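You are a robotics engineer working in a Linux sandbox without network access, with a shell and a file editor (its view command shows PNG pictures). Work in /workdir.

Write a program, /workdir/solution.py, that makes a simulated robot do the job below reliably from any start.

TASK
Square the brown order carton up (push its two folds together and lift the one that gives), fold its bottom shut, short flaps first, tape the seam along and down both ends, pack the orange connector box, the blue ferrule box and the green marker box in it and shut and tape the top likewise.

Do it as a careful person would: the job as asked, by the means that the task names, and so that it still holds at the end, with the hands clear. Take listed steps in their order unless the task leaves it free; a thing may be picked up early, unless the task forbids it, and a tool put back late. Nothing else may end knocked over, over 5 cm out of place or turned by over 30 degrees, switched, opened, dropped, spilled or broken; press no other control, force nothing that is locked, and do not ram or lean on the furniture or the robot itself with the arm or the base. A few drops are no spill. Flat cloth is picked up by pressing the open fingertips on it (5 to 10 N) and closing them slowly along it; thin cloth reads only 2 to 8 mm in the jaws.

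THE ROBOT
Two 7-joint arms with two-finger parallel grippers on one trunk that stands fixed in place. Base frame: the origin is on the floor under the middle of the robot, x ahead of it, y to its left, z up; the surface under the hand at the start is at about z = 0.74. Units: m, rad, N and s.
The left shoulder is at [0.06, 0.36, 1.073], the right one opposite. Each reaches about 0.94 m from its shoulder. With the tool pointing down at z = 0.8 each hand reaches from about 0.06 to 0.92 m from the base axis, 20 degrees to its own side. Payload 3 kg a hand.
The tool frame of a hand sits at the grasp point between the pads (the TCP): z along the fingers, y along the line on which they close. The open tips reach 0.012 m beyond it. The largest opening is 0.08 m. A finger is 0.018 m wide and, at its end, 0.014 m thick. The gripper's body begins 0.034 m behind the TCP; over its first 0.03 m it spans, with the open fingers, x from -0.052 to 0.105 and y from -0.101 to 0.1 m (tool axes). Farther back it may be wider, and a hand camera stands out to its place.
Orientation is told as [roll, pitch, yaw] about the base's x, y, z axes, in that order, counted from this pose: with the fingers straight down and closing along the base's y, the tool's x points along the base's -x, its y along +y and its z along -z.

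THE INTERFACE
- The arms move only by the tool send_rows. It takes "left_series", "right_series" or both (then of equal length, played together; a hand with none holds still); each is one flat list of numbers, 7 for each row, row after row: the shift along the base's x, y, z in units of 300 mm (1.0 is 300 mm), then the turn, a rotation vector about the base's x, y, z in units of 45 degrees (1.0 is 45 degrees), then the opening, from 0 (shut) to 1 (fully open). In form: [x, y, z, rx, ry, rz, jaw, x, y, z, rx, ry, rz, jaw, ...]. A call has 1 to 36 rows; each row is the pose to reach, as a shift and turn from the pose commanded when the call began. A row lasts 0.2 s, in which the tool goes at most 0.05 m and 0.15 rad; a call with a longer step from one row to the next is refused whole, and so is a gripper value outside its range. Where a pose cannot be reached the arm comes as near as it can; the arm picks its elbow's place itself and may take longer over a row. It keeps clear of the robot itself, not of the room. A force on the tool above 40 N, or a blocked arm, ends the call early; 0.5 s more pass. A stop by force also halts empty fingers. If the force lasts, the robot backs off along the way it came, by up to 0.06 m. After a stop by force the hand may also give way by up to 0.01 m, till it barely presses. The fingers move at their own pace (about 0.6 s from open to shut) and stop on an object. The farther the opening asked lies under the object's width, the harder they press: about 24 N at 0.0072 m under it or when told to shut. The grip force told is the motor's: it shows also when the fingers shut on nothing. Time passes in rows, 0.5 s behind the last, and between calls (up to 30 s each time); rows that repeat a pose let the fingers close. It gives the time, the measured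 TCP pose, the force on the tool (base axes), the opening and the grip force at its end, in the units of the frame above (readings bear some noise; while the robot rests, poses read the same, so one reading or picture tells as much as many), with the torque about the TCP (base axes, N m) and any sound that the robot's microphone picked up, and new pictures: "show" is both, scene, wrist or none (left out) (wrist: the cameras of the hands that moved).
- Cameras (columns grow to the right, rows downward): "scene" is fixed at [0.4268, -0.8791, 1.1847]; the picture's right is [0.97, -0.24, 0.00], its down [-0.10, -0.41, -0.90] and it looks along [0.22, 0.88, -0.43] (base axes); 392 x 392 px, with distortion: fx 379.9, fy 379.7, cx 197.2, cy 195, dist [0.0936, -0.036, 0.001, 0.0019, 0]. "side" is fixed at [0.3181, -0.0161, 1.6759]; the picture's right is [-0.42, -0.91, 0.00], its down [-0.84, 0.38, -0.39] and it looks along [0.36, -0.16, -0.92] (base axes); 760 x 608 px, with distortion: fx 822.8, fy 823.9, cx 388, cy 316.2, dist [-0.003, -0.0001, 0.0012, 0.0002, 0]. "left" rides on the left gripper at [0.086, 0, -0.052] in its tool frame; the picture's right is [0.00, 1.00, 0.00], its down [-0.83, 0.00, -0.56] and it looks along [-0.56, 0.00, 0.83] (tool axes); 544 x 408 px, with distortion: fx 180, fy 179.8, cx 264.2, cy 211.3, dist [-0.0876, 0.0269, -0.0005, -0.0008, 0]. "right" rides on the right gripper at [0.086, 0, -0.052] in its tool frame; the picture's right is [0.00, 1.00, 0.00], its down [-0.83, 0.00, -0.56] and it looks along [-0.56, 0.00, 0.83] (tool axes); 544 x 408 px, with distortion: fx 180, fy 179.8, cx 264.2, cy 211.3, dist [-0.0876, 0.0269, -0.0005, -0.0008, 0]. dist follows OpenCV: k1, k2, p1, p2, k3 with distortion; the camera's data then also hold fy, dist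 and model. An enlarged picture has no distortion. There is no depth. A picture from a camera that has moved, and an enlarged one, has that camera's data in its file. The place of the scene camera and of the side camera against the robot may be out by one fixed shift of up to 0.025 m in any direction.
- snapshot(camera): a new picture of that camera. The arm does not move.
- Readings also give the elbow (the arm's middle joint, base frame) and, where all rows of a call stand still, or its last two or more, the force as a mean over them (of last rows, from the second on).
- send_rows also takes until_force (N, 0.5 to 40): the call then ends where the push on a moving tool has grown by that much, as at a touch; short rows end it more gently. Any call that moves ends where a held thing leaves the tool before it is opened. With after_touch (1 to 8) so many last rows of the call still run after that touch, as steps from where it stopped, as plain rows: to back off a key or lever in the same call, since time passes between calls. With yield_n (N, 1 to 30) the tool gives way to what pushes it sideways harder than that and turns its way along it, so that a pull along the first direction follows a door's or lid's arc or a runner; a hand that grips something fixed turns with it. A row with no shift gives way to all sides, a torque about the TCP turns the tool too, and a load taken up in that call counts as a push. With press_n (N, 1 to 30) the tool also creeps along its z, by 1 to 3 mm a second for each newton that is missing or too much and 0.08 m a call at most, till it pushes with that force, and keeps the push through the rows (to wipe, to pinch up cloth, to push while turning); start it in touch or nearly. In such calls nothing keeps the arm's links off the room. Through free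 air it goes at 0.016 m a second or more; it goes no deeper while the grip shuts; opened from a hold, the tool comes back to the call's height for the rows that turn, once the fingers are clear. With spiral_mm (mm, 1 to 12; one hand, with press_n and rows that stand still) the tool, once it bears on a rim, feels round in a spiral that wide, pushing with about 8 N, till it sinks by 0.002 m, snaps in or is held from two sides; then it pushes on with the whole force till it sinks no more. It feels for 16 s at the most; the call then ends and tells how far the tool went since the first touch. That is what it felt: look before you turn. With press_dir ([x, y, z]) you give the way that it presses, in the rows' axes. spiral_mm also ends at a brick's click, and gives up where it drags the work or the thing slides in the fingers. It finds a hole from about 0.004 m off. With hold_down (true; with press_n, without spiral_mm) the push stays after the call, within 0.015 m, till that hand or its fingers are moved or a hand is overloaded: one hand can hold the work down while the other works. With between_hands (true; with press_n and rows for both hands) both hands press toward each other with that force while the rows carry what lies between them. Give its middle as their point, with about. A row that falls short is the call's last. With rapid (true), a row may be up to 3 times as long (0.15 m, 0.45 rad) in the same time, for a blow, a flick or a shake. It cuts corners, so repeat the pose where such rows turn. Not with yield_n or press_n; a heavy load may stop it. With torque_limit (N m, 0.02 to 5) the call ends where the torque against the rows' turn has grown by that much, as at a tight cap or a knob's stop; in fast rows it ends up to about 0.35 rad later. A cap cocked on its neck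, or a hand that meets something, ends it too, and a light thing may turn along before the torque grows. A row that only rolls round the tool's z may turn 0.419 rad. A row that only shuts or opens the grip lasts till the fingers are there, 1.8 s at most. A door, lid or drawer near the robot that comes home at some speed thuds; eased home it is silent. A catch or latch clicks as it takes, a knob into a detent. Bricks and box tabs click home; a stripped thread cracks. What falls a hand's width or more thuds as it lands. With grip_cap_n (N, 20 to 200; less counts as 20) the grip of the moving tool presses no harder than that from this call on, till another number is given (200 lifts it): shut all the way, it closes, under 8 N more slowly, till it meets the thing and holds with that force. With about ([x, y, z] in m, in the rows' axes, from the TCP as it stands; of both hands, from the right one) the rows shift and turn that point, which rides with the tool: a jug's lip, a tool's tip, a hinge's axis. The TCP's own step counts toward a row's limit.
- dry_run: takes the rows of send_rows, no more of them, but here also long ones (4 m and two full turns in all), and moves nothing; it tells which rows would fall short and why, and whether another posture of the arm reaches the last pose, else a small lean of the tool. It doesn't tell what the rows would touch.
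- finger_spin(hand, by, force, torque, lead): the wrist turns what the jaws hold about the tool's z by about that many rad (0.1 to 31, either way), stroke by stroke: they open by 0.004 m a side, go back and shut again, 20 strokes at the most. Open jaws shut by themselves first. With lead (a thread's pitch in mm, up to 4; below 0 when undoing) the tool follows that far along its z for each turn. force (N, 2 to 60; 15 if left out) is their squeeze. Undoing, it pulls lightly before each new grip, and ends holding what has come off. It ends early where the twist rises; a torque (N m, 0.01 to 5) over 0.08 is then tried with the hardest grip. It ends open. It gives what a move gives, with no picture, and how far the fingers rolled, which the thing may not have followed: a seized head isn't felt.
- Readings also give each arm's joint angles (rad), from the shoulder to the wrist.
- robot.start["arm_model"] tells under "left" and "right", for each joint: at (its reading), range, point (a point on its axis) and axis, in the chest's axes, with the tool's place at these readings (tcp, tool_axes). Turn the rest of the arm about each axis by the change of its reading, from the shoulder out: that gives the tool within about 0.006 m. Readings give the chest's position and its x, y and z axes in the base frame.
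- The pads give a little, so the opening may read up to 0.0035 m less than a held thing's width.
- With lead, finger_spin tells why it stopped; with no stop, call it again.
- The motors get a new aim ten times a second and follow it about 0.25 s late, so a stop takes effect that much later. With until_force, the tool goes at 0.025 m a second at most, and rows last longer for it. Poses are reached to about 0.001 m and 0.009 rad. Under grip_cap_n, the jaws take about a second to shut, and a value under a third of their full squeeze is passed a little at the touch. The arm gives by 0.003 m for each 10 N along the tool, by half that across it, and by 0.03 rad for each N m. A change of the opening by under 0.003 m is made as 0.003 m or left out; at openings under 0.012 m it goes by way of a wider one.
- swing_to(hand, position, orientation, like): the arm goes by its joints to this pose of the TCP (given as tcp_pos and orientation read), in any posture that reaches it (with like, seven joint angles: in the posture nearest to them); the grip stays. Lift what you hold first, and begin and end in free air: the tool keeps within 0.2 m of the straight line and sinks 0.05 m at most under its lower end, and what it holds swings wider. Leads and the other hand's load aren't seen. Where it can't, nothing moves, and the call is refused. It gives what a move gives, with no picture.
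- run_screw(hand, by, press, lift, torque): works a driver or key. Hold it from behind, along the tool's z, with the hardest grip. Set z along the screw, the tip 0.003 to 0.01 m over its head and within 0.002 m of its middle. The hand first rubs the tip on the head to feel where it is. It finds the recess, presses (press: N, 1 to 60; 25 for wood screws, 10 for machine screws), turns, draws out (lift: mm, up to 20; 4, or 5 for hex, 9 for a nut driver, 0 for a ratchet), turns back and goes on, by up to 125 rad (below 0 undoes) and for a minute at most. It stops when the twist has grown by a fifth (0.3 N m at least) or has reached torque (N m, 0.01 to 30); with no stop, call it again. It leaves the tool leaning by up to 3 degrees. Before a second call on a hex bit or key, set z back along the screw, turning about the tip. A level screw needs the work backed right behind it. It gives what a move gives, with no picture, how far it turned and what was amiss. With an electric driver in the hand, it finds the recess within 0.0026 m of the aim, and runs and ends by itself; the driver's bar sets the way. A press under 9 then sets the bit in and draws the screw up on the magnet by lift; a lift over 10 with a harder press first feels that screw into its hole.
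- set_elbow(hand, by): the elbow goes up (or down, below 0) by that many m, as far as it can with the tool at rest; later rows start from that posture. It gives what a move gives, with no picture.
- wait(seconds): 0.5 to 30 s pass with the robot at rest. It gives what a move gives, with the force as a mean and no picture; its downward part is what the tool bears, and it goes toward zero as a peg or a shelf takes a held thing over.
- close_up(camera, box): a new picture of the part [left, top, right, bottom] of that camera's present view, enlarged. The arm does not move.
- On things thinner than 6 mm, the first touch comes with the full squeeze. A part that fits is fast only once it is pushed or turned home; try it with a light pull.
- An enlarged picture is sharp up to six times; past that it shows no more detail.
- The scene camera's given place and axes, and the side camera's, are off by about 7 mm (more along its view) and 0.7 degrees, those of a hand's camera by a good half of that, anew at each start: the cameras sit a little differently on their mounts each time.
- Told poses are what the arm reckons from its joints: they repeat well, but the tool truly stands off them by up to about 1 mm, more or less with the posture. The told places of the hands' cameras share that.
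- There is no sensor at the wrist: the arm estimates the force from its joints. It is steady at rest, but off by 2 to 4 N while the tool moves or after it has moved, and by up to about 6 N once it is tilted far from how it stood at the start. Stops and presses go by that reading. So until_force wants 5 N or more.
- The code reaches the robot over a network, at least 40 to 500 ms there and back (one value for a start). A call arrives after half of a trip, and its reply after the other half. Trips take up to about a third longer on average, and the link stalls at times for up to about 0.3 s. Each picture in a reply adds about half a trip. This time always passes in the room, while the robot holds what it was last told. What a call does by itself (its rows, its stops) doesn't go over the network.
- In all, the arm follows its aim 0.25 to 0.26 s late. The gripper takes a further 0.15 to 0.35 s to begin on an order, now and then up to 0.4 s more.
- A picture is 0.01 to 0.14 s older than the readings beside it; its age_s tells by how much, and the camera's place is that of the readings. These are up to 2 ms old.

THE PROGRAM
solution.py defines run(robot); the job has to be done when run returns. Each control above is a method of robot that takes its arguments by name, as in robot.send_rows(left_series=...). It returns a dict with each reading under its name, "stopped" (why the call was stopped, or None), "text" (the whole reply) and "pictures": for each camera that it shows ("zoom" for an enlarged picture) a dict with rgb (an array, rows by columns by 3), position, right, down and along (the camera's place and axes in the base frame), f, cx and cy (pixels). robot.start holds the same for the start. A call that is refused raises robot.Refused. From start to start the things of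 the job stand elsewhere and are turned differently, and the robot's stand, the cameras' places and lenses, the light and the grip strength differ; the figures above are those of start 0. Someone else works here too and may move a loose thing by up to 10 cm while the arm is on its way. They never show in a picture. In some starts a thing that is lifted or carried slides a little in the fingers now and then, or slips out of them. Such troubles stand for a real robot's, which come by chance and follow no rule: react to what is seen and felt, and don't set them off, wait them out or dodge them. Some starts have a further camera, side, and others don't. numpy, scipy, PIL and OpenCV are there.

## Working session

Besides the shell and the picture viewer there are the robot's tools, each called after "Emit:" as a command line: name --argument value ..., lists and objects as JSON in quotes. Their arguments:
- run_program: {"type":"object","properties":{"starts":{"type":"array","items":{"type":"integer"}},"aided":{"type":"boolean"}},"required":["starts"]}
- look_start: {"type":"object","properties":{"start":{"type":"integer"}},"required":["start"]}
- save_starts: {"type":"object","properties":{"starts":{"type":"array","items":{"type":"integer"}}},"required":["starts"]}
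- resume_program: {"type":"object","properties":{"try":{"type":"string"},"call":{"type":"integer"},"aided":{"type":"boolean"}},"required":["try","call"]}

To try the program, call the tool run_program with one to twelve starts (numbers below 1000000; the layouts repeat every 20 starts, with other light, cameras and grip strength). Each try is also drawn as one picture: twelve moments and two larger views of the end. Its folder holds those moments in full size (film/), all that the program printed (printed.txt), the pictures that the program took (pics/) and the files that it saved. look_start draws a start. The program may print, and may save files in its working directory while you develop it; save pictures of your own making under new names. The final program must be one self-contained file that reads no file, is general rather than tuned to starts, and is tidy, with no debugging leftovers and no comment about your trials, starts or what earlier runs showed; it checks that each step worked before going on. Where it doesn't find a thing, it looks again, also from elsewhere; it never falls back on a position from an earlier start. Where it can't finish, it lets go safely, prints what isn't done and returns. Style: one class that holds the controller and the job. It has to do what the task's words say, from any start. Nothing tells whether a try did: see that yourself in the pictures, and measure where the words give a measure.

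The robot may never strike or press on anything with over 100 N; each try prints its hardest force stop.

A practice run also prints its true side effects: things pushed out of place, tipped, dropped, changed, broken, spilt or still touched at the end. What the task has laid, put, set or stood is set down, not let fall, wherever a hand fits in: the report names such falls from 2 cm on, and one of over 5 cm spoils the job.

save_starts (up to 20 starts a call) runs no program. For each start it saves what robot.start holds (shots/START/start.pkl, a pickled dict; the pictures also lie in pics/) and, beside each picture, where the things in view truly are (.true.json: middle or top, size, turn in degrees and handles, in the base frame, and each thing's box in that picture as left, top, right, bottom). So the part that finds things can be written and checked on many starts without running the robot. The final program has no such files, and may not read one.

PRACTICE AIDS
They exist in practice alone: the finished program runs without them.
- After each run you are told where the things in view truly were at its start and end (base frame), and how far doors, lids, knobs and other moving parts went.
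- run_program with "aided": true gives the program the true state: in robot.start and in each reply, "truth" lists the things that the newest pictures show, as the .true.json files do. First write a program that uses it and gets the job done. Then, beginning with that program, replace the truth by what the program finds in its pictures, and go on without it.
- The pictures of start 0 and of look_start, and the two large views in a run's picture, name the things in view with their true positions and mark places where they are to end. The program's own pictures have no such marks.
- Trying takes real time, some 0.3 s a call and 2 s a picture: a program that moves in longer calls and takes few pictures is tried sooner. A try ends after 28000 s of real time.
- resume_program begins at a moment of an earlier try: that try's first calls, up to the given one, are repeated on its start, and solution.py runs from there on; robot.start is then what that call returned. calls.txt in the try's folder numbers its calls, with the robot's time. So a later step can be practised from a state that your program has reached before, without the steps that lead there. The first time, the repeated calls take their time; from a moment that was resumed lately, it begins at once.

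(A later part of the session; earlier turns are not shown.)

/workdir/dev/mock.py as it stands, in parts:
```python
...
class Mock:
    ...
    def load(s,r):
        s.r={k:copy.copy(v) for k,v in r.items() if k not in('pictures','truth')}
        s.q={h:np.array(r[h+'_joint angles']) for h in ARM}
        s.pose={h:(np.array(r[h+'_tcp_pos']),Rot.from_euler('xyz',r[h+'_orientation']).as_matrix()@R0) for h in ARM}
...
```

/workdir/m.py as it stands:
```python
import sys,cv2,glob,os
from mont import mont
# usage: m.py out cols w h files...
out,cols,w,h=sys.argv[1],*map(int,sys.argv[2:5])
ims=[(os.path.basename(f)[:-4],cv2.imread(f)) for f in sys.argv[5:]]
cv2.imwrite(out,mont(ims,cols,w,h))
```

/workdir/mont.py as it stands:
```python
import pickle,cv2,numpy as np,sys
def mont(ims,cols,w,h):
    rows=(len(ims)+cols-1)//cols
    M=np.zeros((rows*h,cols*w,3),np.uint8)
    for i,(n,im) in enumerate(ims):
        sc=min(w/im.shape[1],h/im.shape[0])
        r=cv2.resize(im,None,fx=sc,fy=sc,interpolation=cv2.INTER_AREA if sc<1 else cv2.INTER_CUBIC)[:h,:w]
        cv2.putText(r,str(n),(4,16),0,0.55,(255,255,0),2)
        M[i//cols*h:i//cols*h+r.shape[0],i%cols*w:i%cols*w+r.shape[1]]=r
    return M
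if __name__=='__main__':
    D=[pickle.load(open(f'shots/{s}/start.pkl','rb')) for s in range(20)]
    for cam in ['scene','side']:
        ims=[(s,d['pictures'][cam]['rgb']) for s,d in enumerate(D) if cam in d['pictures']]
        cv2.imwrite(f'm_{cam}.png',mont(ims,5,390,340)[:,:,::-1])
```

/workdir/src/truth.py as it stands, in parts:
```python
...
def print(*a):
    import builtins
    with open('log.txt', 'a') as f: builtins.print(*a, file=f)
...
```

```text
truly, at the end (base frame, m): brown order carton middle [0.487, 0.198, 0.792], turned 12.0 degrees; orange connector box middle [0.507, 0.109, 0.765], turned 102.0 degrees; brown order carton inside top [0.504, 0.118, 0.748], turned 12.0 degrees; blue ferrule box middle [0.574, 0.126, 0.765], turned 102.0 degrees; green marker box middle [0.429, 0.093, 0.763], turned 102.0 degrees; brown order carton left top flap middle [0.437, 0.106, 0.839], turned to 89.8 degrees (shut 90.0, open 0.0); brown order carton front top flap middle [0.495, 0.159, 0.843], turned to 90.1 degrees (shut 90.0, open 0.0); brown order carton back top flap middle [0.519, 0.08, 0.843], turned to 90.1 degrees (shut 90.0, open 0.0); brown order carton left wall middle [0.398, 0.096, 0.792], turned to 87.6 degrees (shut 90.0, open 0.0); brown order carton back wall middle [0.527, 0.04, 0.792], turned to 92.4 degrees (shut 90.0, open 0.0); brown order carton left bottom flap middle [0.437, 0.106, 0.745], turned to 89.7 degrees (shut 90.0, open 0.0); brown order carton front bottom flap middle [0.495, 0.159, 0.742], turned to 90.0 degrees (shut 90.0, open 0.0); brown order carton back bottom flap middle [0.519, 0.08, 0.742], turned to 90.0 degrees (shut 90.0, open 0.0); brown order carton right wall middle [0.616, 0.142, 0.792], turned to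 87.6 degrees (shut 90.0, open 0.0)
truly, parts that move: brown order carton back wall turns from 90 (shut) to 0 (open) degrees: 178 at the start, 89.8 to 178 on the way, 92.4 at the end; brown order carton back top flap turns from 90 (shut) to 0 (open) degrees: 0 at the start, -44.5 to 90.3 on the way, 90.1 at the end; brown order carton back bottom flap turns from 90 (shut) to 0 (open) degrees: 0 at the start, -0.4 to 90.4 on the way, 90 at the end; brown order carton front top flap turns from 90 (shut) to 0 (open) degrees: 0 at the start, -44.5 to 90.3 on the way, 90.1 at the end; brown order carton left wall turns from 90 (shut) to 0 (open) degrees: 2 at the start, 2 to 90.2 on the way, 87.6 at the end; brown order carton left top flap turns from 90 (shut) to 0 (open) degrees: 0 at the start, -85.2 to 103.2 on the way, 89.8 at the end; brown order carton right bottom flap turns from 90 (shut) to 0 (open) degrees: -0 at the start, -0 to 164.1 on the way, 89.8 at the end; brown order carton front bottom flap turns from 90 (shut) to 0 (open) degrees: 0 at the start, -0.6 to 90.3 on the way, 90 at the end

start 129: the program ran to its end; ended at 209 s after 95 calls; force stops 1, the hardest at 40 N; side effects: none; picture: runs/067_start129/film.png
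truly, at the start (base frame, m): brown order carton middle [0.442, -0.21, 0.742], turned -63.0 degrees; orange connector box middle [0.319, 0.002, 0.76], turned 57.0 degrees; brown order carton inside top [0.402, -0.23, 0.823], turned -63.0 degrees; blue ferrule box middle [0.42, -0.011, 0.758], turned 67.0 degrees; green marker box middle [0.567, 0.02, 0.756], turned 128.0 degrees; brown order carton back wall middle [0.514, -0.352, 0.751], turned to 178.0 degrees (shut 90.0, open 0.0); brown order carton right wall middle [0.528, -0.379, 0.745], turned to 2.0 degrees (shut 90.0, open 0.0); brown order carton back bottom flap middle [0.433, -0.394, 0.751], turned to 0.0 degrees (shut 90.0, open 0.0); brown order carton right bottom flap middle [0.45, -0.419, 0.745], turned to -0.0 degrees (shut 90.0, open 0.0); brown order carton back top flap middle [0.596, -0.311, 0.751], turned to 0.0 degrees (shut 90.0, open 0.0); blue tape gun middle [0.439, -0.593, 0.769], turned 17.0 degrees; carton leaflet middle [0.777, -0.247, 0.873], turned -83.0 degrees; brown order carton left top flap middle [0.506, -0.143, 0.748], turned to 0.0 degrees (shut 90.0, open 0.0); brown order carton front bottom flap middle [0.36, -0.251, 0.742], turned to 0.0 degrees (shut 90.0, open 0.0); brown order carton front top flap middle [0.523, -0.168, 0.742], turned to 0.0 degrees (shut 90.0, open 0.0); brown order carton left wall middle [0.428, -0.183, 0.748], turned to 2.0 degrees (shut 90.0, open 0.0)
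truly, at the end (base frame, m): brown order carton middle [0.471, 0.22, 0.871], turned -171.0 degrees; orange connector box middle [0.64, 0.329, 0.76], turned 90.0 degrees; brown order carton inside top [0.483, 0.139, 0.916], turned -171.0 degrees; blue ferrule box middle [0.72, 0.327, 0.758], turned 90.0 degrees; green marker box middle [0.799, 0.325, 0.756], turned 90.0 degrees; brown order carton back bottom flap middle [0.484, 0.089, 0.946], turned to 53.3 degrees (shut 90.0, open 0.0); brown order carton right bottom flap middle [0.41, 0.126, 0.918], turned to 89.8 degrees (shut 90.0, open 0.0); brown order carton back wall middle [0.489, 0.057, 0.871], turned to 92.4 degrees (shut 90.0, open 0.0); brown order carton right wall middle [0.369, 0.122, 0.871], turned to 87.6 degrees (shut 90.0, open 0.0); brown order carton front bottom flap middle [0.476, 0.188, 0.947], turned to 53.2 degrees (shut 90.0, open 0.0); brown order carton left bottom flap middle [0.55, 0.151, 0.918], turned to 89.8 degrees (shut 90.0, open 0.0); brown order carton back top flap middle [0.489, 0.056, 0.78], turned to -1.1 degrees (shut 90.0, open 0.0); brown order carton right top flap middle [0.369, 0.122, 0.784], turned to -0.0 degrees (shut 90.0, open 0.0); blue tape gun middle [0.454, -0.011, 0.767], turned 0.0 degrees; brown order carton left wall middle [0.59, 0.155, 0.871], turned to 87.6 degrees (shut 90.0, open 0.0); brown order carton front top flap middle [0.471, 0.219, 0.78], turned to 1.6 degrees (shut 90.0, open 0.0)
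truly, parts that move: brown order carton back wall turns from 90 (shut) to 0 (open) degrees: 178 at the start, 90.1 to 178 on the way, 92.4 at the end; brown order carton right wall turns from 90 (shut) to 0 (open) degrees: 2 at the start, 2 to 89.9 on the way, 87.6 at the end; brown order carton back bottom flap turns from 90 (shut) to 0 (open) degrees: 0 at the start, -0.3 to 90.3 on the way, 53.3 at the end; brown order carton right bottom flap turns from 90 (shut) to 0 (open) degrees: -0 at the start, -0 to 165.4 on the way, 89.8 at the end; brown order carton back top flap turns from 90 (shut) to 0 (open) degrees: 0 at the start, -5.7 to 1.4 on the way, -1.1 at the end; brown order carton left top flap turns from 90 (shut) to 0 (open) degrees: 0 at the start, 0 to 0 on the way, 0 at the end; brown order carton front bottom flap turns from 90 (shut) to 0 (open) degrees: 0 at the start, -0.4 to 90.3 on the way, 53.2 at the end; brown order carton front top flap turns from 90 (shut) to 0 (open) degrees: 0 at the start, 0 to 6 on the way, 1.6 at the end

start 130: the program ran to its end; ended at 963 s after 402 calls; force stops 0; side effects: none; picture: runs/067_start130/film.png
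truly, at the start (base frame, m): brown order carton middle [0.425, -0.161, 0.742], turned 8.0 degrees; orange connector box middle [0.448, 0.199, 0.76], turned 109.0 degrees; brown order carton inside top [0.431, -0.205, 0.823], turned 8.0 degrees; blue ferrule box middle [0.418, 0.071, 0.758], turned -64.0 degrees; green marker box middle [0.62, 0.143, 0.756], turned -21.0 degrees; brown order carton left bottom flap middle [0.407, -0.252, 0.748], turned to 0.0 degrees (shut 90.0, open 0.0); brown order carton front bottom flap middle [0.437, -0.251, 0.742], turned to 0.0 degrees (shut 90.0, open 0.0); brown order carton left wall middle [0.395, -0.165, 0.748], turned to 2.0 degrees (shut 90.0, open 0.0); brown order carton back bottom flap middle [0.596, -0.23, 0.751], turned to 0.0 degrees (shut 90.0, open 0.0); brown order carton back wall middle [0.583, -0.139, 0.751], turned to 178.0 degrees (shut 90.0, open 0.0); brown order carton right bottom flap middle [0.625, -0.222, 0.745], turned to -0.0 degrees (shut 90.0, open 0.0); brown order carton left top flap middle [0.383, -0.078, 0.748], turned to 0.0 degrees (shut 90.0, open 0.0); brown order carton front top flap middle [0.412, -0.07, 0.742], turned to 0.0 degrees (shut 90.0, open 0.0); brown order carton back top flap middle [0.571, -0.049, 0.751], turned to 0.0 degrees (shut 90.0, open 0.0)
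truly, at the end (base frame, m): brown order carton middle [0.483, 0.21, 0.792], turned 12.0 degrees; orange connector box middle [0.502, 0.124, 0.763], turned -78.0 degrees; brown order carton inside top [0.5, 0.13, 0.748], turned 12.0 degrees; blue ferrule box middle [0.571, 0.141, 0.765], turned 102.0 degrees; green marker box middle [0.432, 0.11, 0.763], turned 103.0 degrees; brown order carton front top flap middle [0.491, 0.17, 0.843], turned to 90.0 degrees (shut 90.0, open 0.0); brown order carton left top flap middle [0.433, 0.117, 0.839], turned to 89.7 degrees (shut 90.0, open 0.0); brown order carton back top flap middle [0.515, 0.091, 0.843], turned to 90.0 degrees (shut 90.0, open 0.0); brown order carton left wall middle [0.393, 0.108, 0.792], turned to 87.6 degrees (shut 90.0, open 0.0); brown order carton back wall middle [0.523, 0.051, 0.792], turned to 92.4 degrees (shut 90.0, open 0.0); brown order carton front bottom flap middle [0.491, 0.17, 0.742], turned to 90.0 degrees (shut 90.0, open 0.0); brown order carton left bottom flap middle [0.433, 0.118, 0.745], turned to 89.7 degrees (shut 90.0, open 0.0); brown order carton back bottom flap middle [0.515, 0.091, 0.742], turned to 90.0 degrees (shut 90.0, open 0.0)
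truly, parts that move: brown order carton left bottom flap turns from 90 (shut) to 0 (open) degrees: 0 at the start, 0 to 167.4 on the way, 89.7 at the end; brown order carton front bottom flap turns from 90 (shut) to 0 (open) degrees: 0 at the start, -0.3 to 90.3 on the way, 90 at the end; brown order carton left wall turns from 90 (shut) to 0 (open) degrees: 2 at the start, 2 to 89.9 on the way, 87.6 at the end; brown order carton back bottom flap turns from 90 (shut) to 0 (open) degrees: 0 at the start, -0.4 to 90.3 on the way, 90 at the end; brown order carton back wall turns from 90 (shut) to 0 (open) degrees: 178 at the start, 90.1 to 178 on the way, 92.4 at the end; brown order carton right bottom flap turns from 90 (shut) to 0 (open) degrees: -0 at the start, -0.1 to 165.3 on the way, 89.8 at the end; brown order carton left top flap turns from 90 (shut) to 0 (open) degrees: 0 at the start, -85.4 to 103.7 on the way, 89.7 at the end; brown order carton front top flap turns from 90 (shut) to 0 (open) degrees: 0 at the start, -44.8 to 90.3 on the way, 90 at the end

start 131: the program ran to its end; ended at 379 s after 158 calls; force stops 1, the hardest at 50 N; side effects: none; picture: runs/067_start131/film.png
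truly, at the start (base frame, m): brown order carton middle [0.416, -0.167, 0.742], turned -93.0 degrees; orange connector box middle [0.448, 0.034, 0.76], turned 50.0 degrees; brown order carton inside top [0.371, -0.165, 0.823], turned -93.0 degrees; blue ferrule box middle [0.587, 0.017, 0.758], turned -14.0 degrees; green marker box middle [0.337, 0.065, 0.756], turned -82.0 degrees; brown order carton back top flap middle [0.498, -0.332, 0.751], turned to 0.0 degrees (shut 90.0, open 0.0); brown order carton back wall middle [0.407, -0.327, 0.751], turned to 178.0 degrees (shut 90.0, open 0.0); brown order carton back bottom flap middle [0.316, -0.322, 0.751], turned to 0.0 degrees (shut 90.0, open 0.0); brown order carton front top flap middle [0.507, -0.172, 0.742], turned to 0.0 degrees (shut 90.0, open 0.0); brown order carton left top flap middle [0.504, -0.142, 0.748], turned to 0.0 degrees (shut 90.0, open 0.0); brown order carton left wall middle [0.417, -0.137, 0.748], turned to 2.0 degrees (shut 90.0, open 0.0); brown order carton front bottom flap middle [0.324, -0.163, 0.742], turned to 0.0 degrees (shut 90.0, open 0.0); brown order carton left bottom flap middle [0.33, -0.133, 0.748], turned to 0.0 degrees (shut 90.0, open 0.0); blue tape gun middle [0.612, -0.598, 0.769], turned 36.0 degrees
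truly, at the end (base frame, m): brown order carton middle [0.523, 0.037, 0.871], turned 17.0 degrees; orange connector box middle [0.724, 0.324, 0.76], turned 90.0 degrees; brown order carton inside top [0.5, 0.115, 0.916], turned 17.0 degrees; blue ferrule box middle [0.798, 0.324, 0.758], turned -90.0 degrees; green marker box middle [0.639, 0.323, 0.756], turned -90.0 degrees; brown order carton front bottom flap middle [0.512, 0.076, 0.922], turned to 90.3 degrees (shut 90.0, open 0.0); brown order carton right bottom flap middle [0.571, 0.138, 0.918], turned to 90.0 degrees (shut 90.0, open 0.0); brown order carton left bottom flap middle [0.435, 0.094, 0.918], turned to 90.0 degrees (shut 90.0, open 0.0); brown order carton back bottom flap middle [0.494, 0.156, 0.922], turned to 90.2 degrees (shut 90.0, open 0.0); brown order carton right wall middle [0.61, 0.148, 0.871], turned to 87.6 degrees (shut 90.0, open 0.0); brown order carton left wall middle [0.396, 0.084, 0.871], turned to 87.6 degrees (shut 90.0, open 0.0); blue tape gun middle [0.594, 0.008, 0.789], turned -155.0 degrees; brown order carton back wall middle [0.483, 0.195, 0.871], turned to 92.4 degrees (shut 90.0, open 0.0); brown order carton front top flap middle [0.523, 0.038, 0.78], turned to 1.1 degrees (shut 90.0, open 0.0); brown order carton left top flap middle [0.396, 0.084, 0.784], turned to 0.0 degrees (shut 90.0, open 0.0); brown order carton back top flap middle [0.483, 0.195, 0.78], turned to 1.0 degrees (shut 90.0, open 0.0)
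truly, parts that move: brown order carton back top flap turns from 90 (shut) to 0 (open) degrees: 0 at the start, -1.2 to 1.8 on the way, 1 at the end; brown order carton back wall turns from 90 (shut) to 0 (open) degrees: 178 at the start, 90.1 to 178 on the way, 92.4 at the end; brown order carton back bottom flap turns from 90 (shut) to 0 (open) degrees: 0 at the start, -0.3 to 90.4 on the way, 90.2 at the end; brown order carton front top flap turns from 90 (shut) to 0 (open) degrees: 0 at the start, 0 to 2 on the way, 1.1 at the end; brown order carton left top flap turns from 90 (shut) to 0 (open) degrees: 0 at the start, 0 to 0 on the way, 0 at the end; brown order carton left wall turns from 90 (shut) to 0 (open) degrees: 2 at the start, 2 to 89.9 on the way, 87.6 at the end; brown order carton front bottom flap turns from 90 (shut) to 0 (open) degrees: 0 at the start, -0.3 to 90.4 on the way, 90.3 at the end; brown order carton left bottom flap turns from 90 (shut) to 0 (open) degrees: 0 at the start, 0 to 168.8 on the way, 90 at the end

start 132: the program ran to its end; ended at 736 s after 320 calls; force stops 0; side effects: none; picture: runs/067_start132/film.png
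truly, at the start (base frame, m): brown order carton middle [0.53, -0.122, 0.742], turned -87.0 degrees; orange connector box middle [0.429, 0.093, 0.76], turned -53.0 degrees; brown order carton inside top [0.485, -0.124, 0.823], turned -87.0 degrees; blue ferrule box middle [0.574, 0.065, 0.758], turned -179.0 degrees; green marker box middle [0.735, 0.05, 0.756], turned -55.0 degrees; brown order carton back wall middle [0.537, -0.282, 0.751], turned to 178.0 degrees (shut 90.0, open 0.0); brown order carton back bottom flap middle [0.446, -0.286, 0.751], turned to 0.0 degrees (shut 90.0, open 0.0); brown order carton right wall middle [0.538, -0.312, 0.745], turned to 2.0 degrees (shut 90.0, open 0.0); brown order carton right bottom flap middle [0.451, -0.316, 0.745], turned to -0.0 degrees (shut 90.0, open 0.0); brown order carton front bottom flap middle [0.439, -0.126, 0.742], turned to 0.0 degrees (shut 90.0, open 0.0); brown order carton back top flap middle [0.628, -0.278, 0.751], turned to 0.0 degrees (shut 90.0, open 0.0); brown order carton left wall middle [0.528, -0.092, 0.748], turned to 2.0 degrees (shut 90.0, open 0.0); brown order carton left bottom flap middle [0.441, -0.096, 0.748], turned to 0.0 degrees (shut 90.0, open 0.0); brown order carton right top flap middle [0.625, -0.308, 0.745], turned to -0.0 degrees (shut 90.0, open 0.0); brown order carton front top flap middle [0.621, -0.118, 0.742], turned to 0.0 degrees (shut 90.0, open 0.0); brown order carton left top flap middle [0.616, -0.088, 0.748], turned to 0.0 degrees (shut 90.0, open 0.0)
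truly, at the end (base frame, m): brown order carton middle [0.484, 0.204, 0.792], turned 12.0 degrees; orange connector box middle [0.503, 0.12, 0.763], turned 102.0 degrees; brown order carton inside top [0.502, 0.124, 0.748], turned 12.0 degrees; blue ferrule box middle [0.571, 0.138, 0.765], turned -78.0 degrees; green marker box middle [0.431, 0.106, 0.763], turned 98.0 degrees; brown order carton left top flap middle [0.435, 0.111, 0.839], turned to 89.8 degrees (shut 90.0, open 0.0); brown order carton front top flap middle [0.493, 0.164, 0.843], turned to 90.1 degrees (shut 90.0, open 0.0); brown order carton back top flap middle [0.517, 0.085, 0.843], turned to 90.1 degrees (shut 90.0, open 0.0); brown order carton left wall middle [0.396, 0.101, 0.792], turned to 87.6 degrees (shut 90.0, open 0.0); brown order carton back wall middle [0.526, 0.045, 0.792], turned to 92.4 degrees (shut 90.0, open 0.0); brown order carton left bottom flap middle [0.435, 0.111, 0.745], turned to 89.7 degrees (shut 90.0, open 0.0); brown order carton front bottom flap middle [0.493, 0.164, 0.742], turned to 90.0 degrees (shut 90.0, open 0.0); brown order carton back bottom flap middle [0.517, 0.085, 0.742], turned to 90.0 degrees (shut 90.0, open 0.0)
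truly, parts that move: brown order carton back wall turns from 90 (shut) to 0 (open) degrees: 178 at the start, 90.4 to 178 on the way, 92.4 at the end; brown order carton back bottom flap turns from 90 (shut) to 0 (open) degrees: 0 at the start, -0.2 to 90.3 on the way, 90 at the end; brown order carton right wall turns from 90 (shut) to 0 (open) degrees: 2 at the start, 2 to 89.6 on the way, 87.6 at the end; brown order carton right bottom flap turns from 90 (shut) to 0 (open) degrees: -0 at the start, -0 to 163.4 on the way, 89.8 at the end; brown order carton front bottom flap turns from 90 (shut) to 0 (open) degrees: 0 at the start, -0.2 to 90.3 on the way, 90 at the end; brown order carton back top flap turns from 90 (shut) to 0 (open) degrees: 0 at the start, -44.9 to 90.3 on the way, 90.1 at the end; brown order carton left wall turns from 90 (shut) to 0 (open) degrees: 2 at the start, 2 to 89.7 on the way, 87.6 at the end; brown order carton left bottom flap turns from 90 (shut) to 0 (open) degrees: 0 at the start, 0 to 167.3 on the way, 89.7 at the end

start 133: the program ran to its end; ended at 739 s after 301 calls; force stops 0; side effects: none; picture: runs/067_start133/film.png
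truly, at the start (base frame, m): brown order carton middle [0.485, -0.055, 0.742], turned -119.0 degrees; orange connector box middle [0.301, 0.18, 0.76], turned -148.0 degrees; brown order carton inside top [0.446, -0.034, 0.823], turned -119.0 degrees; blue ferrule box middle [0.347, 0.306, 0.758], turned -150.0 degrees; green marker box middle [0.533, 0.243, 0.756], turned -112.0 degrees; brown order carton left top flap middle [0.576, -0.072, 0.748], turned to 0.0 degrees (shut 90.0, open 0.0); brown order carton front top flap middle [0.565, -0.1, 0.742], turned to 0.0 degrees (shut 90.0, open 0.0); brown order carton back top flap middle [0.487, -0.24, 0.751], turned to 0.0 degrees (shut 90.0, open 0.0); carton leaflet middle [0.823, -0.071, 0.873], turned -95.0 degrees; brown order carton left wall middle [0.5, -0.029, 0.748], turned to 2.0 degrees (shut 90.0, open 0.0); brown order carton back wall middle [0.407, -0.195, 0.751], turned to 178.0 degrees (shut 90.0, open 0.0); blue tape gun middle [0.499, -0.414, 0.769], turned 7.0 degrees; brown order carton left bottom flap middle [0.423, 0.013, 0.748], turned to 0.0 degrees (shut 90.0, open 0.0); brown order carton front bottom flap middle [0.405, -0.011, 0.742], turned to 0.0 degrees (shut 90.0, open 0.0); brown order carton back bottom flap middle [0.327, -0.151, 0.751], turned to 0.0 degrees (shut 90.0, open 0.0); brown order carton right bottom flap middle [0.316, -0.179, 0.745], turned to -0.0 degrees (shut 90.0, open 0.0)
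truly, at the end (base frame, m): brown order carton middle [0.484, 0.209, 0.792], turned 12.0 degrees; orange connector box middle [0.502, 0.124, 0.765], turned -78.0 degrees; brown order carton inside top [0.502, 0.129, 0.748], turned 12.0 degrees; blue ferrule box middle [0.567, 0.142, 0.765], turned -80.0 degrees; green marker box middle [0.426, 0.107, 0.763], turned 102.0 degrees; brown order carton front top flap middle [0.493, 0.169, 0.843], turned to 90.1 degrees (shut 90.0, open 0.0); brown order carton left top flap middle [0.435, 0.116, 0.839], turned to 89.8 degrees (shut 90.0, open 0.0); brown order carton back top flap middle [0.517, 0.09, 0.843], turned to 90.1 degrees (shut 90.0, open 0.0); brown order carton left wall middle [0.396, 0.105, 0.792], turned to 87.7 degrees (shut 90.0, open 0.0); brown order carton back wall middle [0.526, 0.051, 0.792], turned to 92.3 degrees (shut 90.0, open 0.0); brown order carton right top flap middle [0.575, 0.144, 0.839], turned to 89.8 degrees (shut 90.0, open 0.0); brown order carton left bottom flap middle [0.435, 0.116, 0.745], turned to 89.7 degrees (shut 90.0, open 0.0); brown order carton front bottom flap middle [0.493, 0.169, 0.742], turned to 90.0 degrees (shut 90.0, open 0.0); brown order carton back bottom flap middle [0.517, 0.09, 0.742], turned to 90.0 degrees (shut 90.0, open 0.0); brown order carton right wall middle [0.614, 0.154, 0.792], turned to 87.7 degrees (shut 90.0, open 0.0)
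truly, parts that move: brown order carton left top flap turns from 90 (shut) to 0 (open) degrees: 0 at the start, -44.5 to 103.9 on the way, 89.8 at the end; brown order carton front top flap turns from 90 (shut) to 0 (open) degrees: 0 at the start, -44.3 to 90.3 on the way, 90.1 at the end; brown order carton back top flap turns from 90 (shut) to 0 (open) degrees: 0 at the start, -44.3 to 90.3 on the way, 90.1 at the end; brown order carton left wall turns from 90 (shut) to 0 (open) degrees: 2 at the start, 2 to 89.9 on the way, 87.7 at the end; brown order carton back wall turns from 90 (shut) to 0 (open) degrees: 178 at the start, 90.1 to 178 on the way, 92.3 at the end; brown order carton left bottom flap turns from 90 (shut) to 0 (open) degrees: 0 at the start, 0 to 165.6 on the way, 89.7 at the end; brown order carton front bottom flap turns from 90 (shut) to 0 (open) degrees: 0 at the start, -0.5 to 90.3 on the way, 90 at the end; brown order carton back bottom flap turns from 90 (shut) to 0 (open) degrees: 0 at the start, -0.5 to 90.3 on the way, 90 at the end

start 134: the program ran to its end; ended at 738 s after 302 calls; force stops 0; side effects: none; picture: runs/067_start134/film.png
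truly, at the start (base frame, m): brown order carton middle [0.567, -0.196, 0.742], turned -134.0 degrees; orange connector box middle [0.608, 0.02, 0.76], turned -108.0 degrees; brown order carton inside top [0.535, -0.165, 0.823], turned -134.0 degrees; blue ferrule box middle [0.426, 0.015, 0.758], turned 54.0 degrees; green marker box middle [0.624, 0.167, 0.756], turned -179.0 degrees; brown order carton front top flap middle [0.633, -0.26, 0.742], turned to 0.0 degrees (shut 90.0, open 0.0); brown order carton left top flap middle [0.651, -0.235, 0.748], turned to 0.0 degrees (shut 90.0, open 0.0); brown order carton back top flap middle [0.522, -0.375, 0.751], turned to 0.0 degrees (shut 90.0, open 0.0); brown order carton left wall middle [0.588, -0.175, 0.748], turned to 2.0 degrees (shut 90.0, open 0.0); brown order carton back wall middle [0.456, -0.311, 0.751], turned to 178.0 degrees (shut 90.0, open 0.0); carton leaflet middle [0.858, -0.22, 0.873], turned -90.0 degrees; blue tape gun middle [0.576, -0.559, 0.769], turned -12.0 degrees; brown order carton left bottom flap middle [0.525, -0.114, 0.748], turned to 0.0 degrees (shut 90.0, open 0.0); brown order carton front bottom flap middle [0.501, -0.133, 0.742], turned to 0.0 degrees (shut 90.0, open 0.0); brown order carton back bottom flap middle [0.39, -0.248, 0.751], turned to 0.0 degrees (shut 90.0, open 0.0); brown order carton right bottom flap middle [0.372, -0.272, 0.745], turned to -0.0 degrees (shut 90.0, open 0.0)
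truly, at the end (base frame, m): brown order carton middle [0.485, 0.201, 0.792], turned 12.0 degrees; orange connector box middle [0.503, 0.115, 0.765], turned 103.0 degrees; blue ferrule box middle [0.569, 0.132, 0.765], turned -78.0 degrees; brown order carton left top flap middle [0.436, 0.108, 0.839], turned to 89.8 degrees (shut 90.0, open 0.0); brown order carton front top flap middle [0.494, 0.161, 0.843], turned to 90.1 degrees (shut 90.0, open 0.0); brown order carton back top flap middle [0.518, 0.083, 0.843], turned to 90.1 degrees (shut 90.0, open 0.0); brown order carton left wall middle [0.396, 0.098, 0.792], turned to 87.6 degrees (shut 90.0, open 0.0); brown order carton back wall middle [0.526, 0.043, 0.792], turned to 92.4 degrees (shut 90.0, open 0.0); brown order carton right top flap middle [0.575, 0.136, 0.839], turned to 89.8 degrees (shut 90.0, open 0.0); brown order carton left bottom flap middle [0.436, 0.108, 0.745], turned to 89.7 degrees (shut 90.0, open 0.0); brown order carton front bottom flap middle [0.494, 0.161, 0.742], turned to 90.0 degrees (shut 90.0, open 0.0); brown order carton back bottom flap middle [0.518, 0.083, 0.742], turned to 90.0 degrees (shut 90.0, open 0.0); brown order carton right wall middle [0.615, 0.146, 0.792], turned to 87.6 degrees (shut 90.0, open 0.0)
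truly, parts that move: brown order carton front top flap turns from 90 (shut) to 0 (open) degrees: 0 at the start, -44 to 90.3 on the way, 90.1 at the end; brown order carton left top flap turns from 90 (shut) to 0 (open) degrees: 0 at the start, -44.7 to 103 on the way, 89.8 at the end; brown order carton back top flap turns from 90 (shut) to 0 (open) degrees: 0 at the start, -44.5 to 90.3 on the way, 90.1 at the end; brown order carton left wall turns from 90 (shut) to 0 (open) degrees: 2 at the start, 2 to 89.9 on the way, 87.6 at the end; brown order carton back wall turns from 90 (shut) to 0 (open) degrees: 178 at the start, 90.1 to 178 on the way, 92.4 at the end; brown order carton left bottom flap turns from 90 (shut) to 0 (open) degrees: 0 at the start, 0 to 166.8 on the way, 89.7 at the end; brown order carton front bottom flap turns from 90 (shut) to 0 (open) degrees: 0 at the start, 0 to 90.3 on the way, 90 at the end; brown order carton back bottom flap turns from 90 (shut) to 0 (open) degrees: 0 at the start, -0.2 to 90.3 on the way, 90 at the end
```

```bash
cd /workdir; for s in 113 124 125 126 127 128 129 130 131 132 133 134; do echo "$s: $(tail -1 runs/067_start$s/log.txt | cut -c1-150) | slips $(grep -c 'left the tool' runs/067_start$s/log.txt) taped $(grep 'taped' runs/067_start$s/log.txt | grep -o 'True\|False' | tr '\n' ' ')"; done; echo; tail -32 runs/067_start129/log.txt | cut -c1-260
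```

```text
113: The carton is packed and taped. | slips 0 taped True True True True 
124: The carton is packed and taped. | slips 0 taped True True True True 
125: The carton is packed and taped. | slips 0 taped True True True True 
126: The carton is packed and taped. | slips 1 taped True True True True 
127: The carton is packed and taped. | slips 2 taped True True True True 
128: The carton is packed and taped. | slips 2 taped True True True False True 
129: Stopped: stopped in row 2 (left hand): the force on the tool passed its limit at 40 N (the readings are from after the stop); the commanded pose is no | slips 1 taped 
130: The carton is packed and taped. | slips 4 taped True True False True False True 
131: Stopped: stopped in row 3 (left hand): the force on the tool passed its limit at 50 N (the readings are from after the stop); the commanded pose is no | slips 1 taped True 
132: The carton is packed and taped. | slips 2 taped True True True False True 
133: The carton is packed and taped. | slips 0 taped True True True True 
134: The carton is packed and taped. | slips 1 taped True True True True 

       flaps [ 0. -2.  0. -0.] 
#60 t128 bend_flaps<fold_bottom |l p[0.622 0.147 0.891] e[-1.1 -1.   2.1] |r p[0.348 0.087 0.891] e[2.  0.5 2.2] 
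#61 t131 bend_flaps<fold_bottom |l p[0.649 0.154 1.032] |r p[0.32  0.08  1.031] 
#62 t134 overlook<find_carton |l p[0.434 0.287 1.155] |r p[ 0.435 -0.053  1.156] 
    V14 carton [0.481 0.117] 11.3 d[-4. -1.] -1.1 [-3. 90. -1. 90.  1.] cpu0.1
       flaps [90. -1. 90.  1.] 
#65 t142 bend_flaps<press_long_flaps |l p[0.475 0.151 0.952] e[ 0.9 -0.6  2.2] F[-0. -1.  6.] |r p[0.487 0.084 0.95 ] e[-0.4  1.7  0.5] 
#66 t144 bend_flaps<press_long_flaps |l p[0.462 0.213 1.054] |r p[0.5   0.022 1.052] 
#67 t147 overlook<find_carton |l p[0.432 0.287 1.156] |r p[ 0.431 -0.053  1.155] 
    V15 carton [0.481 0.116] 11.3 d[-0. -1.] 0.0 [-3. 90. 43. 90. 43.] cpu0.1
       flaps [90. 43. 90. 43.] 
#70 t149 tape_near_half<tape |r p[ 0.45 -0.28  1.08] 
#72 t156 hold_flaps<tape_near_half |l p[0.577 0.135 0.938] e[ 0.4 -0.1  4.5] F[ 2.  2. 11.] 
#73 t158 over_gun<take_gun |r p[ 0.409 -0.622  0.938] e[-1.3  0.1  0.5] 
    V16 gun side right face [ 0.438 -0.593] 18 [ 0.438 -0.593] 18
#75 t161 take_gun<bring_gun |r p[ 0.408 -0.62   0.822] 
#76 t164 take_gun<bring_gun |r p[ 0.408 -0.62   0.767] 
#77 t165 grip_gun<take_gun |r p[ 0.407 -0.62   0.767] w21.8 g32 M[-0.1 -0.1  0.1] 
    V17 handle 9.8 mm 1.8 deg
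#79 t171 bring_gun<tape_near_half |r p[ 0.439 -0.25   0.89 ] w21.8 g31 M[-0.1  0.1  0.1] 
    V18 handle 7.9 mm 7.7 deg
#81 t175 bring_gun<tape_near_half |r p[ 0.423 -0.104  1.074] e[  6.3 -56.9 -71.1] w0.0 g21 M[-0.1  0.1  0.2] heard: thud stopped in row 16 (right hand): the held thing left the tool; the commanded pose is now the measured one
#82 t181 minding_gun<__exit__ |l p[0.457 0.277 1.082] e[1.1 0.6 3.9] |r p[ 0.449 -0.274  1.085] 
#83 t182 minding_gun<__exit__ |l p[0.451 0.28  1.085] e[0.9 0.3 4.7] |r p[ 0.451 -0.279  1.079] 
#87 t190 seek<find_gun |r p[ 0.362 -0.15   1.08 ] e[-1.3 -0.5  0.3] 
    V20 gun side wrong face [ 0.452 -0.011] 0 [ 0.452 -0.011] 0
#89 t194 gun_is_home<tape_near_half |l p[ 0.47  -0.179  1.08 ] |r p[ 0.44  -0.659  1.08 ] 
#92 t201 over_gun<take_gun |l p[0.397 0.005 0.936] e[ 1.2 -1.2  5.3] F[ 2. -3.  9.] 
    V21 gun side wrong face [ 0.455 -0.012] 0 [ 0.455 -0.012] -0
#94 t203 take_gun<gun_is_home |l p[0.398 0.004 0.938] e[ -0.6  -1.7 121.6] F[-2. -1.  7.] stopped in row 2 (left hand): the force on the tool passed its limit at 40 N (the readings are from after the 
#95 t208 retreat<let_go |l p[0.397 0.004 1.076] e[ -0.5   1.4 -24.4] F[-4.  8.  1.] |r p[ 0.441 -0.123  1.12 ] e[   1.6 -123.3    0.8] F[ 2. -6.  1.] right hand out of reach, approached as far as the arm can: row 26 (row 26: the arm would meet the other arm; s
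Stopped: stopped in row 2 (left hand): the force on the tool passed its limit at 40 N (the readings are from after the stop); the commanded pose is now the measured one. Not done: tape the bottom, turn the carton over, pack the boxes, fold the top, tape the to
```

```bash
cd /workdir && tail -62 runs/067_start131/log.txt | cut -c1-250
```

```text
#88 t204 tape_down<tape_near_half |r p[0.2   0.063 0.994] w22.0 g23 M[-0.4  0.6  0.2] 
#89 t210 tape_down<tape_near_half |r p[0.241 0.072 0.954] e[41.3  8.9 -0.3] F[-5. -0. -2.] w27.5 g23 M[-0.7  1.5  0. ] heard: rip, rip, rip 
#90 t212 tape_down<tape_near_half |r p[0.311 0.087 1.039] e[-1.8  1.2  2.6] F[-11.  -3.   8.] w28.0 g23 M[-0.6  1.3  0. ] 
#91 t213 tape_down<tape_near_half |r p[0.335 0.092 1.049] e[0.5 1.1 2.5] w29.3 g23 M[-0.3  1.1  0.2] 
#92 t214 tape_down<tape_near_half |r p[0.36  0.097 1.057] e[1.8 1.2 2.9] F[-3. -0.  9.] w29.7 g23 M[-0.4  1.   0.2] 
#93 t218 tape_down<tape_near_half |l p[0.626 0.15  1.027] |r p[ 0.386 -0.072  1.114] e[3.2 0.5 0.7] w25.7 g23 M[-0.3  0.6  0.1] heard: snap 
#94 t224 lay_gun_down<put_gun_back |r p[ 0.594 -0.633  0.798] w22.0 g23 M[-0.3  0.1 -0.2] 
#95 t227 lay_gun_down<put_gun_back |r p[ 0.594 -0.633  0.771] w22.0 g23 M[-0.2 -0.3 -0. ] 
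#96 t229 lay_gun_down<put_gun_back |r p[ 0.593 -0.634  0.889] e[-1.3 -0.6  0.3] 
#97 t231 over_gun<gun_is_home |r p[ 0.592 -0.634  0.937] 
    V20 gun side right face [ 0.608 -0.605] 36 [ 0.608 -0.605] 36
#99 t235 tape_near_half<tape |r p[ 0.45  -0.28   1.081] 
#100 t240 overlook<find_carton |l p[0.369 0.284 1.092] |r p[ 0.36  -0.06   1.095] 
#101 t240 overlook<find_carton |l p[0.355 0.291 1.096] |r p[ 0.356 -0.049  1.096] 
    V21 carton [0.488 0.127] 13.9 d[2. 6.] 2.4 [-2. 90. 90. 90. 90.] cpu0.1
       flaps [90. 90. 90. 90.] 
    V21 taped True
#106 t251 shift<tape_near_half |l p[0.525 0.23  0.912] e[-0.   1.3  0.5] |r p[0.474 0.01  0.912] e[ 0.7 -2.5  0.2] 
#107 t253 shift<tape_near_half |l p[0.548 0.238 1.012] |r p[0.452 0.002 1.012] 
#108 t256 overlook<find_carton |l p[0.45  0.291 1.155] |r p[ 0.45  -0.05   1.155] 
    V22 carton [0.502 0.119] 110.3 d[ 2. -1.] 7.4 [-2. 90. 88. 90. 90.] cpu0.1
       flaps [90. 88. 90. 90.] 
#112 t266 shift<tape_near_half |l p[0.501 0.23  0.912] |r p[0.5   0.007 0.912] e[ 0.  -1.6  0.3] 
#113 t270 shift<tape_near_half |l p[0.586 0.213 1.012] |r p[0.414 0.026 1.012] 
#114 t273 overlook<find_carton |l p[0.45  0.289 1.156] |r p[ 0.45  -0.05   1.155] 
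    V23 carton [0.499 0.119] 13.8 d[-1. -1.] 1.8 [-2. 90. 87. 90. 86.] cpu0.1
       flaps [90. 87. 90. 86.] 
#117 t275 tape_near_half<tape |r p[ 0.449 -0.28   1.08 ] 
#119 t282 hold_flaps<tape_near_half |l p[0.594 0.141 0.939] e[ 0.1 -0.9  5.2] F[-2.  1. 14.] 
#120 t285 over_gun<take_gun |r p[ 0.587 -0.64   0.937] 
    V24 gun side right face [ 0.607 -0.605] 36 [ 0.607 -0.605] 36
#122 t287 take_gun<bring_gun |r p[ 0.587 -0.64   0.823] 
#123 t290 take_gun<bring_gun |r p[ 0.587 -0.64   0.768] 
#124 t292 grip_gun<take_gun |r p[ 0.587 -0.641  0.767] w22.0 g23 M[-0.  -0.3  0.1] 
    V25 handle 10.5 mm 0.9 deg
#126 t298 bring_gun<tape_near_half |r p[ 0.439 -0.25   0.892] e[-1.2  0.2  1.5] w22.0 g23 M[-0.2 -0.1 -0.1] 
    V26 handle 7.0 mm 3.0 deg
#128 t303 bring_gun<tape_near_half |r p[ 0.442 -0.048  1.146] w22.0 g23 M[-0.4  0.5 -0.1] 
    V27 handle 7.8 mm 1.7 deg
#130 t305 tape_along<tape_near_half |r p[0.488 0.116 1.129] w22.0 g23 M[-0.4  0.6  0.1] 
#131 t311 tape_along<tape_near_half |r p[0.409 0.096 1.117] e[  0.3  -0.4 -14.4] F[ 3. -0.  5.] w22.0 g23 M[-0.4  0.4  0.1] heard: rip, rip, rip 
#132 t319 tape_down<tape_near_half |l p[0.637 0.153 0.935] |r p[0.253 0.059 1.055] e[-0.2  1.  -2.2] w22.0 g24 M[-0.5  0.6  0.2] 
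#133 t323 tape_down<tape_near_half |l p[0.625 0.15  0.904] |r p[0.214 0.049 0.999] e[-0.6  0.2 -1.5] w22.0 g23 M[-0.2  0.7  0.1] 
#134 t324 tape_down<tape_near_half |r p[0.216 0.049 0.994] w22.0 g23 M[-0.1  0.8  0. ] 
#135 t330 tape_down<tape_near_half |r p[0.253 0.058 0.954] e[36.8  9.6 -0.4] w26.7 g22 M[-0.6  1.4  0.2] heard: rip, rip, rip 
#136 t332 tape_down<tape_near_half |r p[0.322 0.076 1.039] e[-0.8  0.9  2.2] F[-10.  -5.   9.] w26.7 g22 M[-0.7  1.1 -0.1] 
#137 t333 tape_down<tape_near_half |r p[0.344 0.082 1.051] e[-1.3  1.1  3.4] F[-8. -2.  8.] w27.5 g22 M[-0.4  1.3  0.2] 
#138 t334 tape_down<tape_near_half |r p[0.369 0.087 1.058] e[0.9 1.1 3.3] F[-6. -1.  8.] w29.0 g23 M[-0.6  1.1  0. ] 
#139 t338 tape_down<tape_near_half |l p[0.639 0.153 1.028] |r p[ 0.407 -0.081  1.114] e[ 2.5 -0.6 -0.2] w24.3 g23 M[-0.3  0.7  0.1] heard: snap 
#140 t340 lay_gun_down<put_gun_back |r p[ 0.419 -0.142  1.033] e[-174.7  491.2  233. ] w0.0 g18 M[-0.2  0.3  0.2] stopped in row 6 (right hand): the held thing left the tool; the commanded pose is now the measured one
#141 t345 minding_gun<__exit__ |l p[0.459 0.277 1.082] |r p[ 0.449 -0.276  1.082] 
#142 t346 minding_gun<__exit__ |l p[0.45 0.28 1.08] |r p[ 0.45 -0.28  1.08] 
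#146 t352 seek<find_gun |r p[ 0.359 -0.15   1.08 ] 
#148 t354 seek<find_gun |r p[ 0.359 -0.15   1.08 ] 
#150 t356 seek<find_gun |r p[ 0.358 -0.262  1.08 ] 
    V31 gun side edge, nose up [0.583 0.024] -141 [0.583 0.024] -141
#152 t360 gun_is_home<tape_near_half |l p[ 0.469 -0.18   1.08 ] |r p[ 0.44 -0.66  1.08] 
#155 t368 over_gun<take_gun |l p[0.554 0.    0.994] 
    V32 gun side edge, nose up [0.594 0.009] -154 [0.594 0.009] -154
#157 t371 take_gun<gun_is_home |l p[ 0.558 -0.01   0.933] e[-2.2 -2.  55.3] F[-0.  0.  7.] stopped in row 3 (left hand): the force on the tool passed its limit at 50 N (the readings are from after the 
#158 t379 retreat<let_go |l p[ 0.559 -0.     1.093] e[ 0.6 -0.3 -7.2] |r p[ 0.44  -0.059  1.12 ] e[  0.3 -59.   -0.3] right hand out of reach, approached as far as the arm can: row 28 (row 28: the arm would meet the other arm; short by 0.03 m and 0.0
Stopped: stopped in row 3 (left hand): the force on the tool passed its limit at 50 N (the readings are from after the stop); the commanded pose is now the measured one. Not done: tape the bottom, turn the carton over, pack the boxes, fold the top, t
```

```bash
cd /workdir && for d in runs/050_* runs/058_* runs/067_*; do awk -v d=$(basename $d) '/left the tool/ {s=$0; sub(/ e\[.*/,"",s); if ($0 ~ /carry_box/) {print d, "BOX", s} else {pend=s}} /gun side/ {if (pend) {x=$0; sub(/\] *-?[0-9]+ \[.*/,"]",x); print d, pend, "->", $0; pend=""}}' $d/log.txt; done | sed 's/  */ /g' | cut -c1-190; python - <<'E'
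import json,glob
for s in range(20):
    seen={}
    for f in glob.glob(f'shots/{s}/*.true.json'):
        d=json.load(open(f))
        for t in (d if isinstance(d,list) else d.get('things',[])):
            if 'leaflet' in t['name']: seen=t
    print(s, seen.get('centre'), seen.get('size'), seen.get('yaw'), end=' | ')
E
```

```text
050_start103 #214 t496 tape_along<tape_near_half |r p[ 0.434 -0.294 0.873] -> V44 gun side 1 [ 0.441 -0.356] 22 [ 0.441 -0.356] 22
050_start107 BOX #27 t54 carry_box<park_box |l p[0.641 0.325 0.792]
050_start107 #85 t205 tape_along<tape_near_half |r p[ 0.54 -0.437 0.843] -> V20 gun side 1 [ 0.612 -0.505] -11 [ 0.612 -0.505] -11
050_start110 #265 t629 tape_along<tape_near_half |r p[ 0.39 -0.536 0.834] -> V52 gun side 1 [ 0.414 -0.623] 6 [ 0.414 -0.623] 6
050_start110 #298 t707 lay_gun_down<put_gun_back |r p[ 0.402 -0.473 0.836] -> V58 gun side 1 [ 0.466 -0.456] 11 [ 0.466 -0.456] 11
050_start110 #330 t760 tape_along<tape_near_half |r p[ 0.424 -0.339 0.873] -> V65 gun side 1 [ 0.453 -0.438] 11 [ 0.453 -0.438] 11
058_start112 #87 t227 lay_gun_down<put_gun_back |r p[ 0.515 -0.46 0.82 ] -> V19 gun side 1 [ 0.557 -0.427] 21 [ 0.557 -0.427] 21
058_start114 BOX #13 t21 carry_box<park_box |l p[0.789 0.317 0.813]
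058_start114 BOX #196 t471 carry_box<pack_box |l p[0.713 0.315 0.95 ]
058_start117 BOX #173 t460 carry_box<pack_box |l p[0.802 0.322 0.943]
058_start121 #259 t714 bring_gun<tape_near_half |r p[ 0.443 -0.138 0.988] -> V52 gun side 1 [ 0.457 -0.076] -30 [ 0.457 -0.076] -30
058_start122 #141 t332 lay_gun_down<put_gun_back |r p[ 0.461 -0.331 0.867] -> V30 gun side 1 [ 0.512 -0.292] 43 [ 0.512 -0.292] 43
058_start122 #289 t705 lay_gun_down<put_gun_back |r p[ 0.479 -0.397 0.847] -> V59 gun side 1 [ 0.515 -0.358] 38 [ 0.515 -0.358] 38
058_start123 BOX #27 t43 carry_box<park_box |l p[0.461 0.225 0.816]
058_start123 BOX #36 t55 carry_box<park_box |l p[0.563 0.281 0.816]
067_start126 #230 t594 lay_gun_down<put_gun_back |r p[ 0.565 -0.405 0.798] -> V47 gun side right face [ 0.589 -0.377] 29 [ 0.589 -0.377] 29
067_start127 #275 t791 lay_gun_down<put_gun_back |r p[ 0.552 -0.45 0.825] -> V55 gun side right face [ 0.561 -0.397] 0 [ 0.561 -0.397] -0
067_start127 #289 t820 lay_gun_down<gun_is_home |r p[ 0.577 -0.512 0.799] -> V58 gun side right face [ 0.59 -0.47] 8 [ 0.59 -0.47] 8
067_start128 #263 t649 bring_gun<tape_near_half |r p[ 0.489 -0.353 0.862] -> V53 gun side right face [ 0.524 -0.388] 35 [ 0.524 -0.388] 35
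067_start128 #277 t674 lay_gun_down<gun_is_home |r p[ 0.558 -0.523 0.796] -> V56 gun side right face [ 0.545 -0.439] 41 [ 0.545 -0.439] 41
067_start129 #81 t175 bring_gun<tape_near_half |r p[ 0.423 -0.104 1.074] -> V20 gun side wrong face [ 0.452 -0.011] 0 [ 0.452 -0.011] 0
067_start130 BOX #27 t47 carry_box<park_box |l p[0.61 0.294 0.816]
067_start130 #241 t602 bring_gun<tape_near_half |r p[ 0.422 -0.371 0.861] -> V52 gun side right face [ 0.445 -0.396] 3 [ 0.445 -0.396] 3
067_start130 #254 t625 lay_gun_down<gun_is_home |r p[ 0.399 -0.5 0.797] -> V55 gun side right face [ 0.442 -0.43 ] 3 [ 0.442 -0.43 ] 3
067_start130 #345 t829 bring_gun<tape_near_half |r p[ 0.434 -0.286 0.882] -> V74 gun side right face [ 0.476 -0.333] 8 [ 0.476 -0.333] 8
067_start131 #140 t340 lay_gun_down<put_gun_back |r p[ 0.419 -0.142 1.033] -> V31 gun side edge, nose up [0.583 0.024] -141 [0.583 0.024] -141
067_start132 BOX #189 t436 carry_box<pack_box |l p[0.64 0.326 0.902]
067_start132 #274 t638 bring_gun<tape_near_half |r p[ 0.527 -0.498 0.816] -> V56 gun side right face [ 0.565 -0.504] 19 [ 0.565 -0.504] 19
067_start134 BOX #34 t52 carry_box<park_box |l p[0.416 0.114 0.815]
0 None None None | 1 None None None | 2 None None None | 3 None None None | 4 None None None | 5 None None None | 6 None None None | 7 None None None | 8 None None None | 9 None None None | 10 None None None | 11 None None None | 12 None None None | 13 None None None | 14 None None None | 15 None None None | 16 None None None | 17 None None None | 18 None None None | 19 None None None | 
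```

```bash
cd /workdir && ls runs/067_start129/film | head -30; python m.py v.png 2 640 480 runs/067_start129/film/11_* runs/067_start131/film/11_*
```

```text
00_0s.png
01_13s.png
02_33s.png
03_46s.png
04_64s.png
05_78s.png
06_97s.png
07_113s.png
08_128s.png
09_154s.png
10_187s.png
11_209s.png
```

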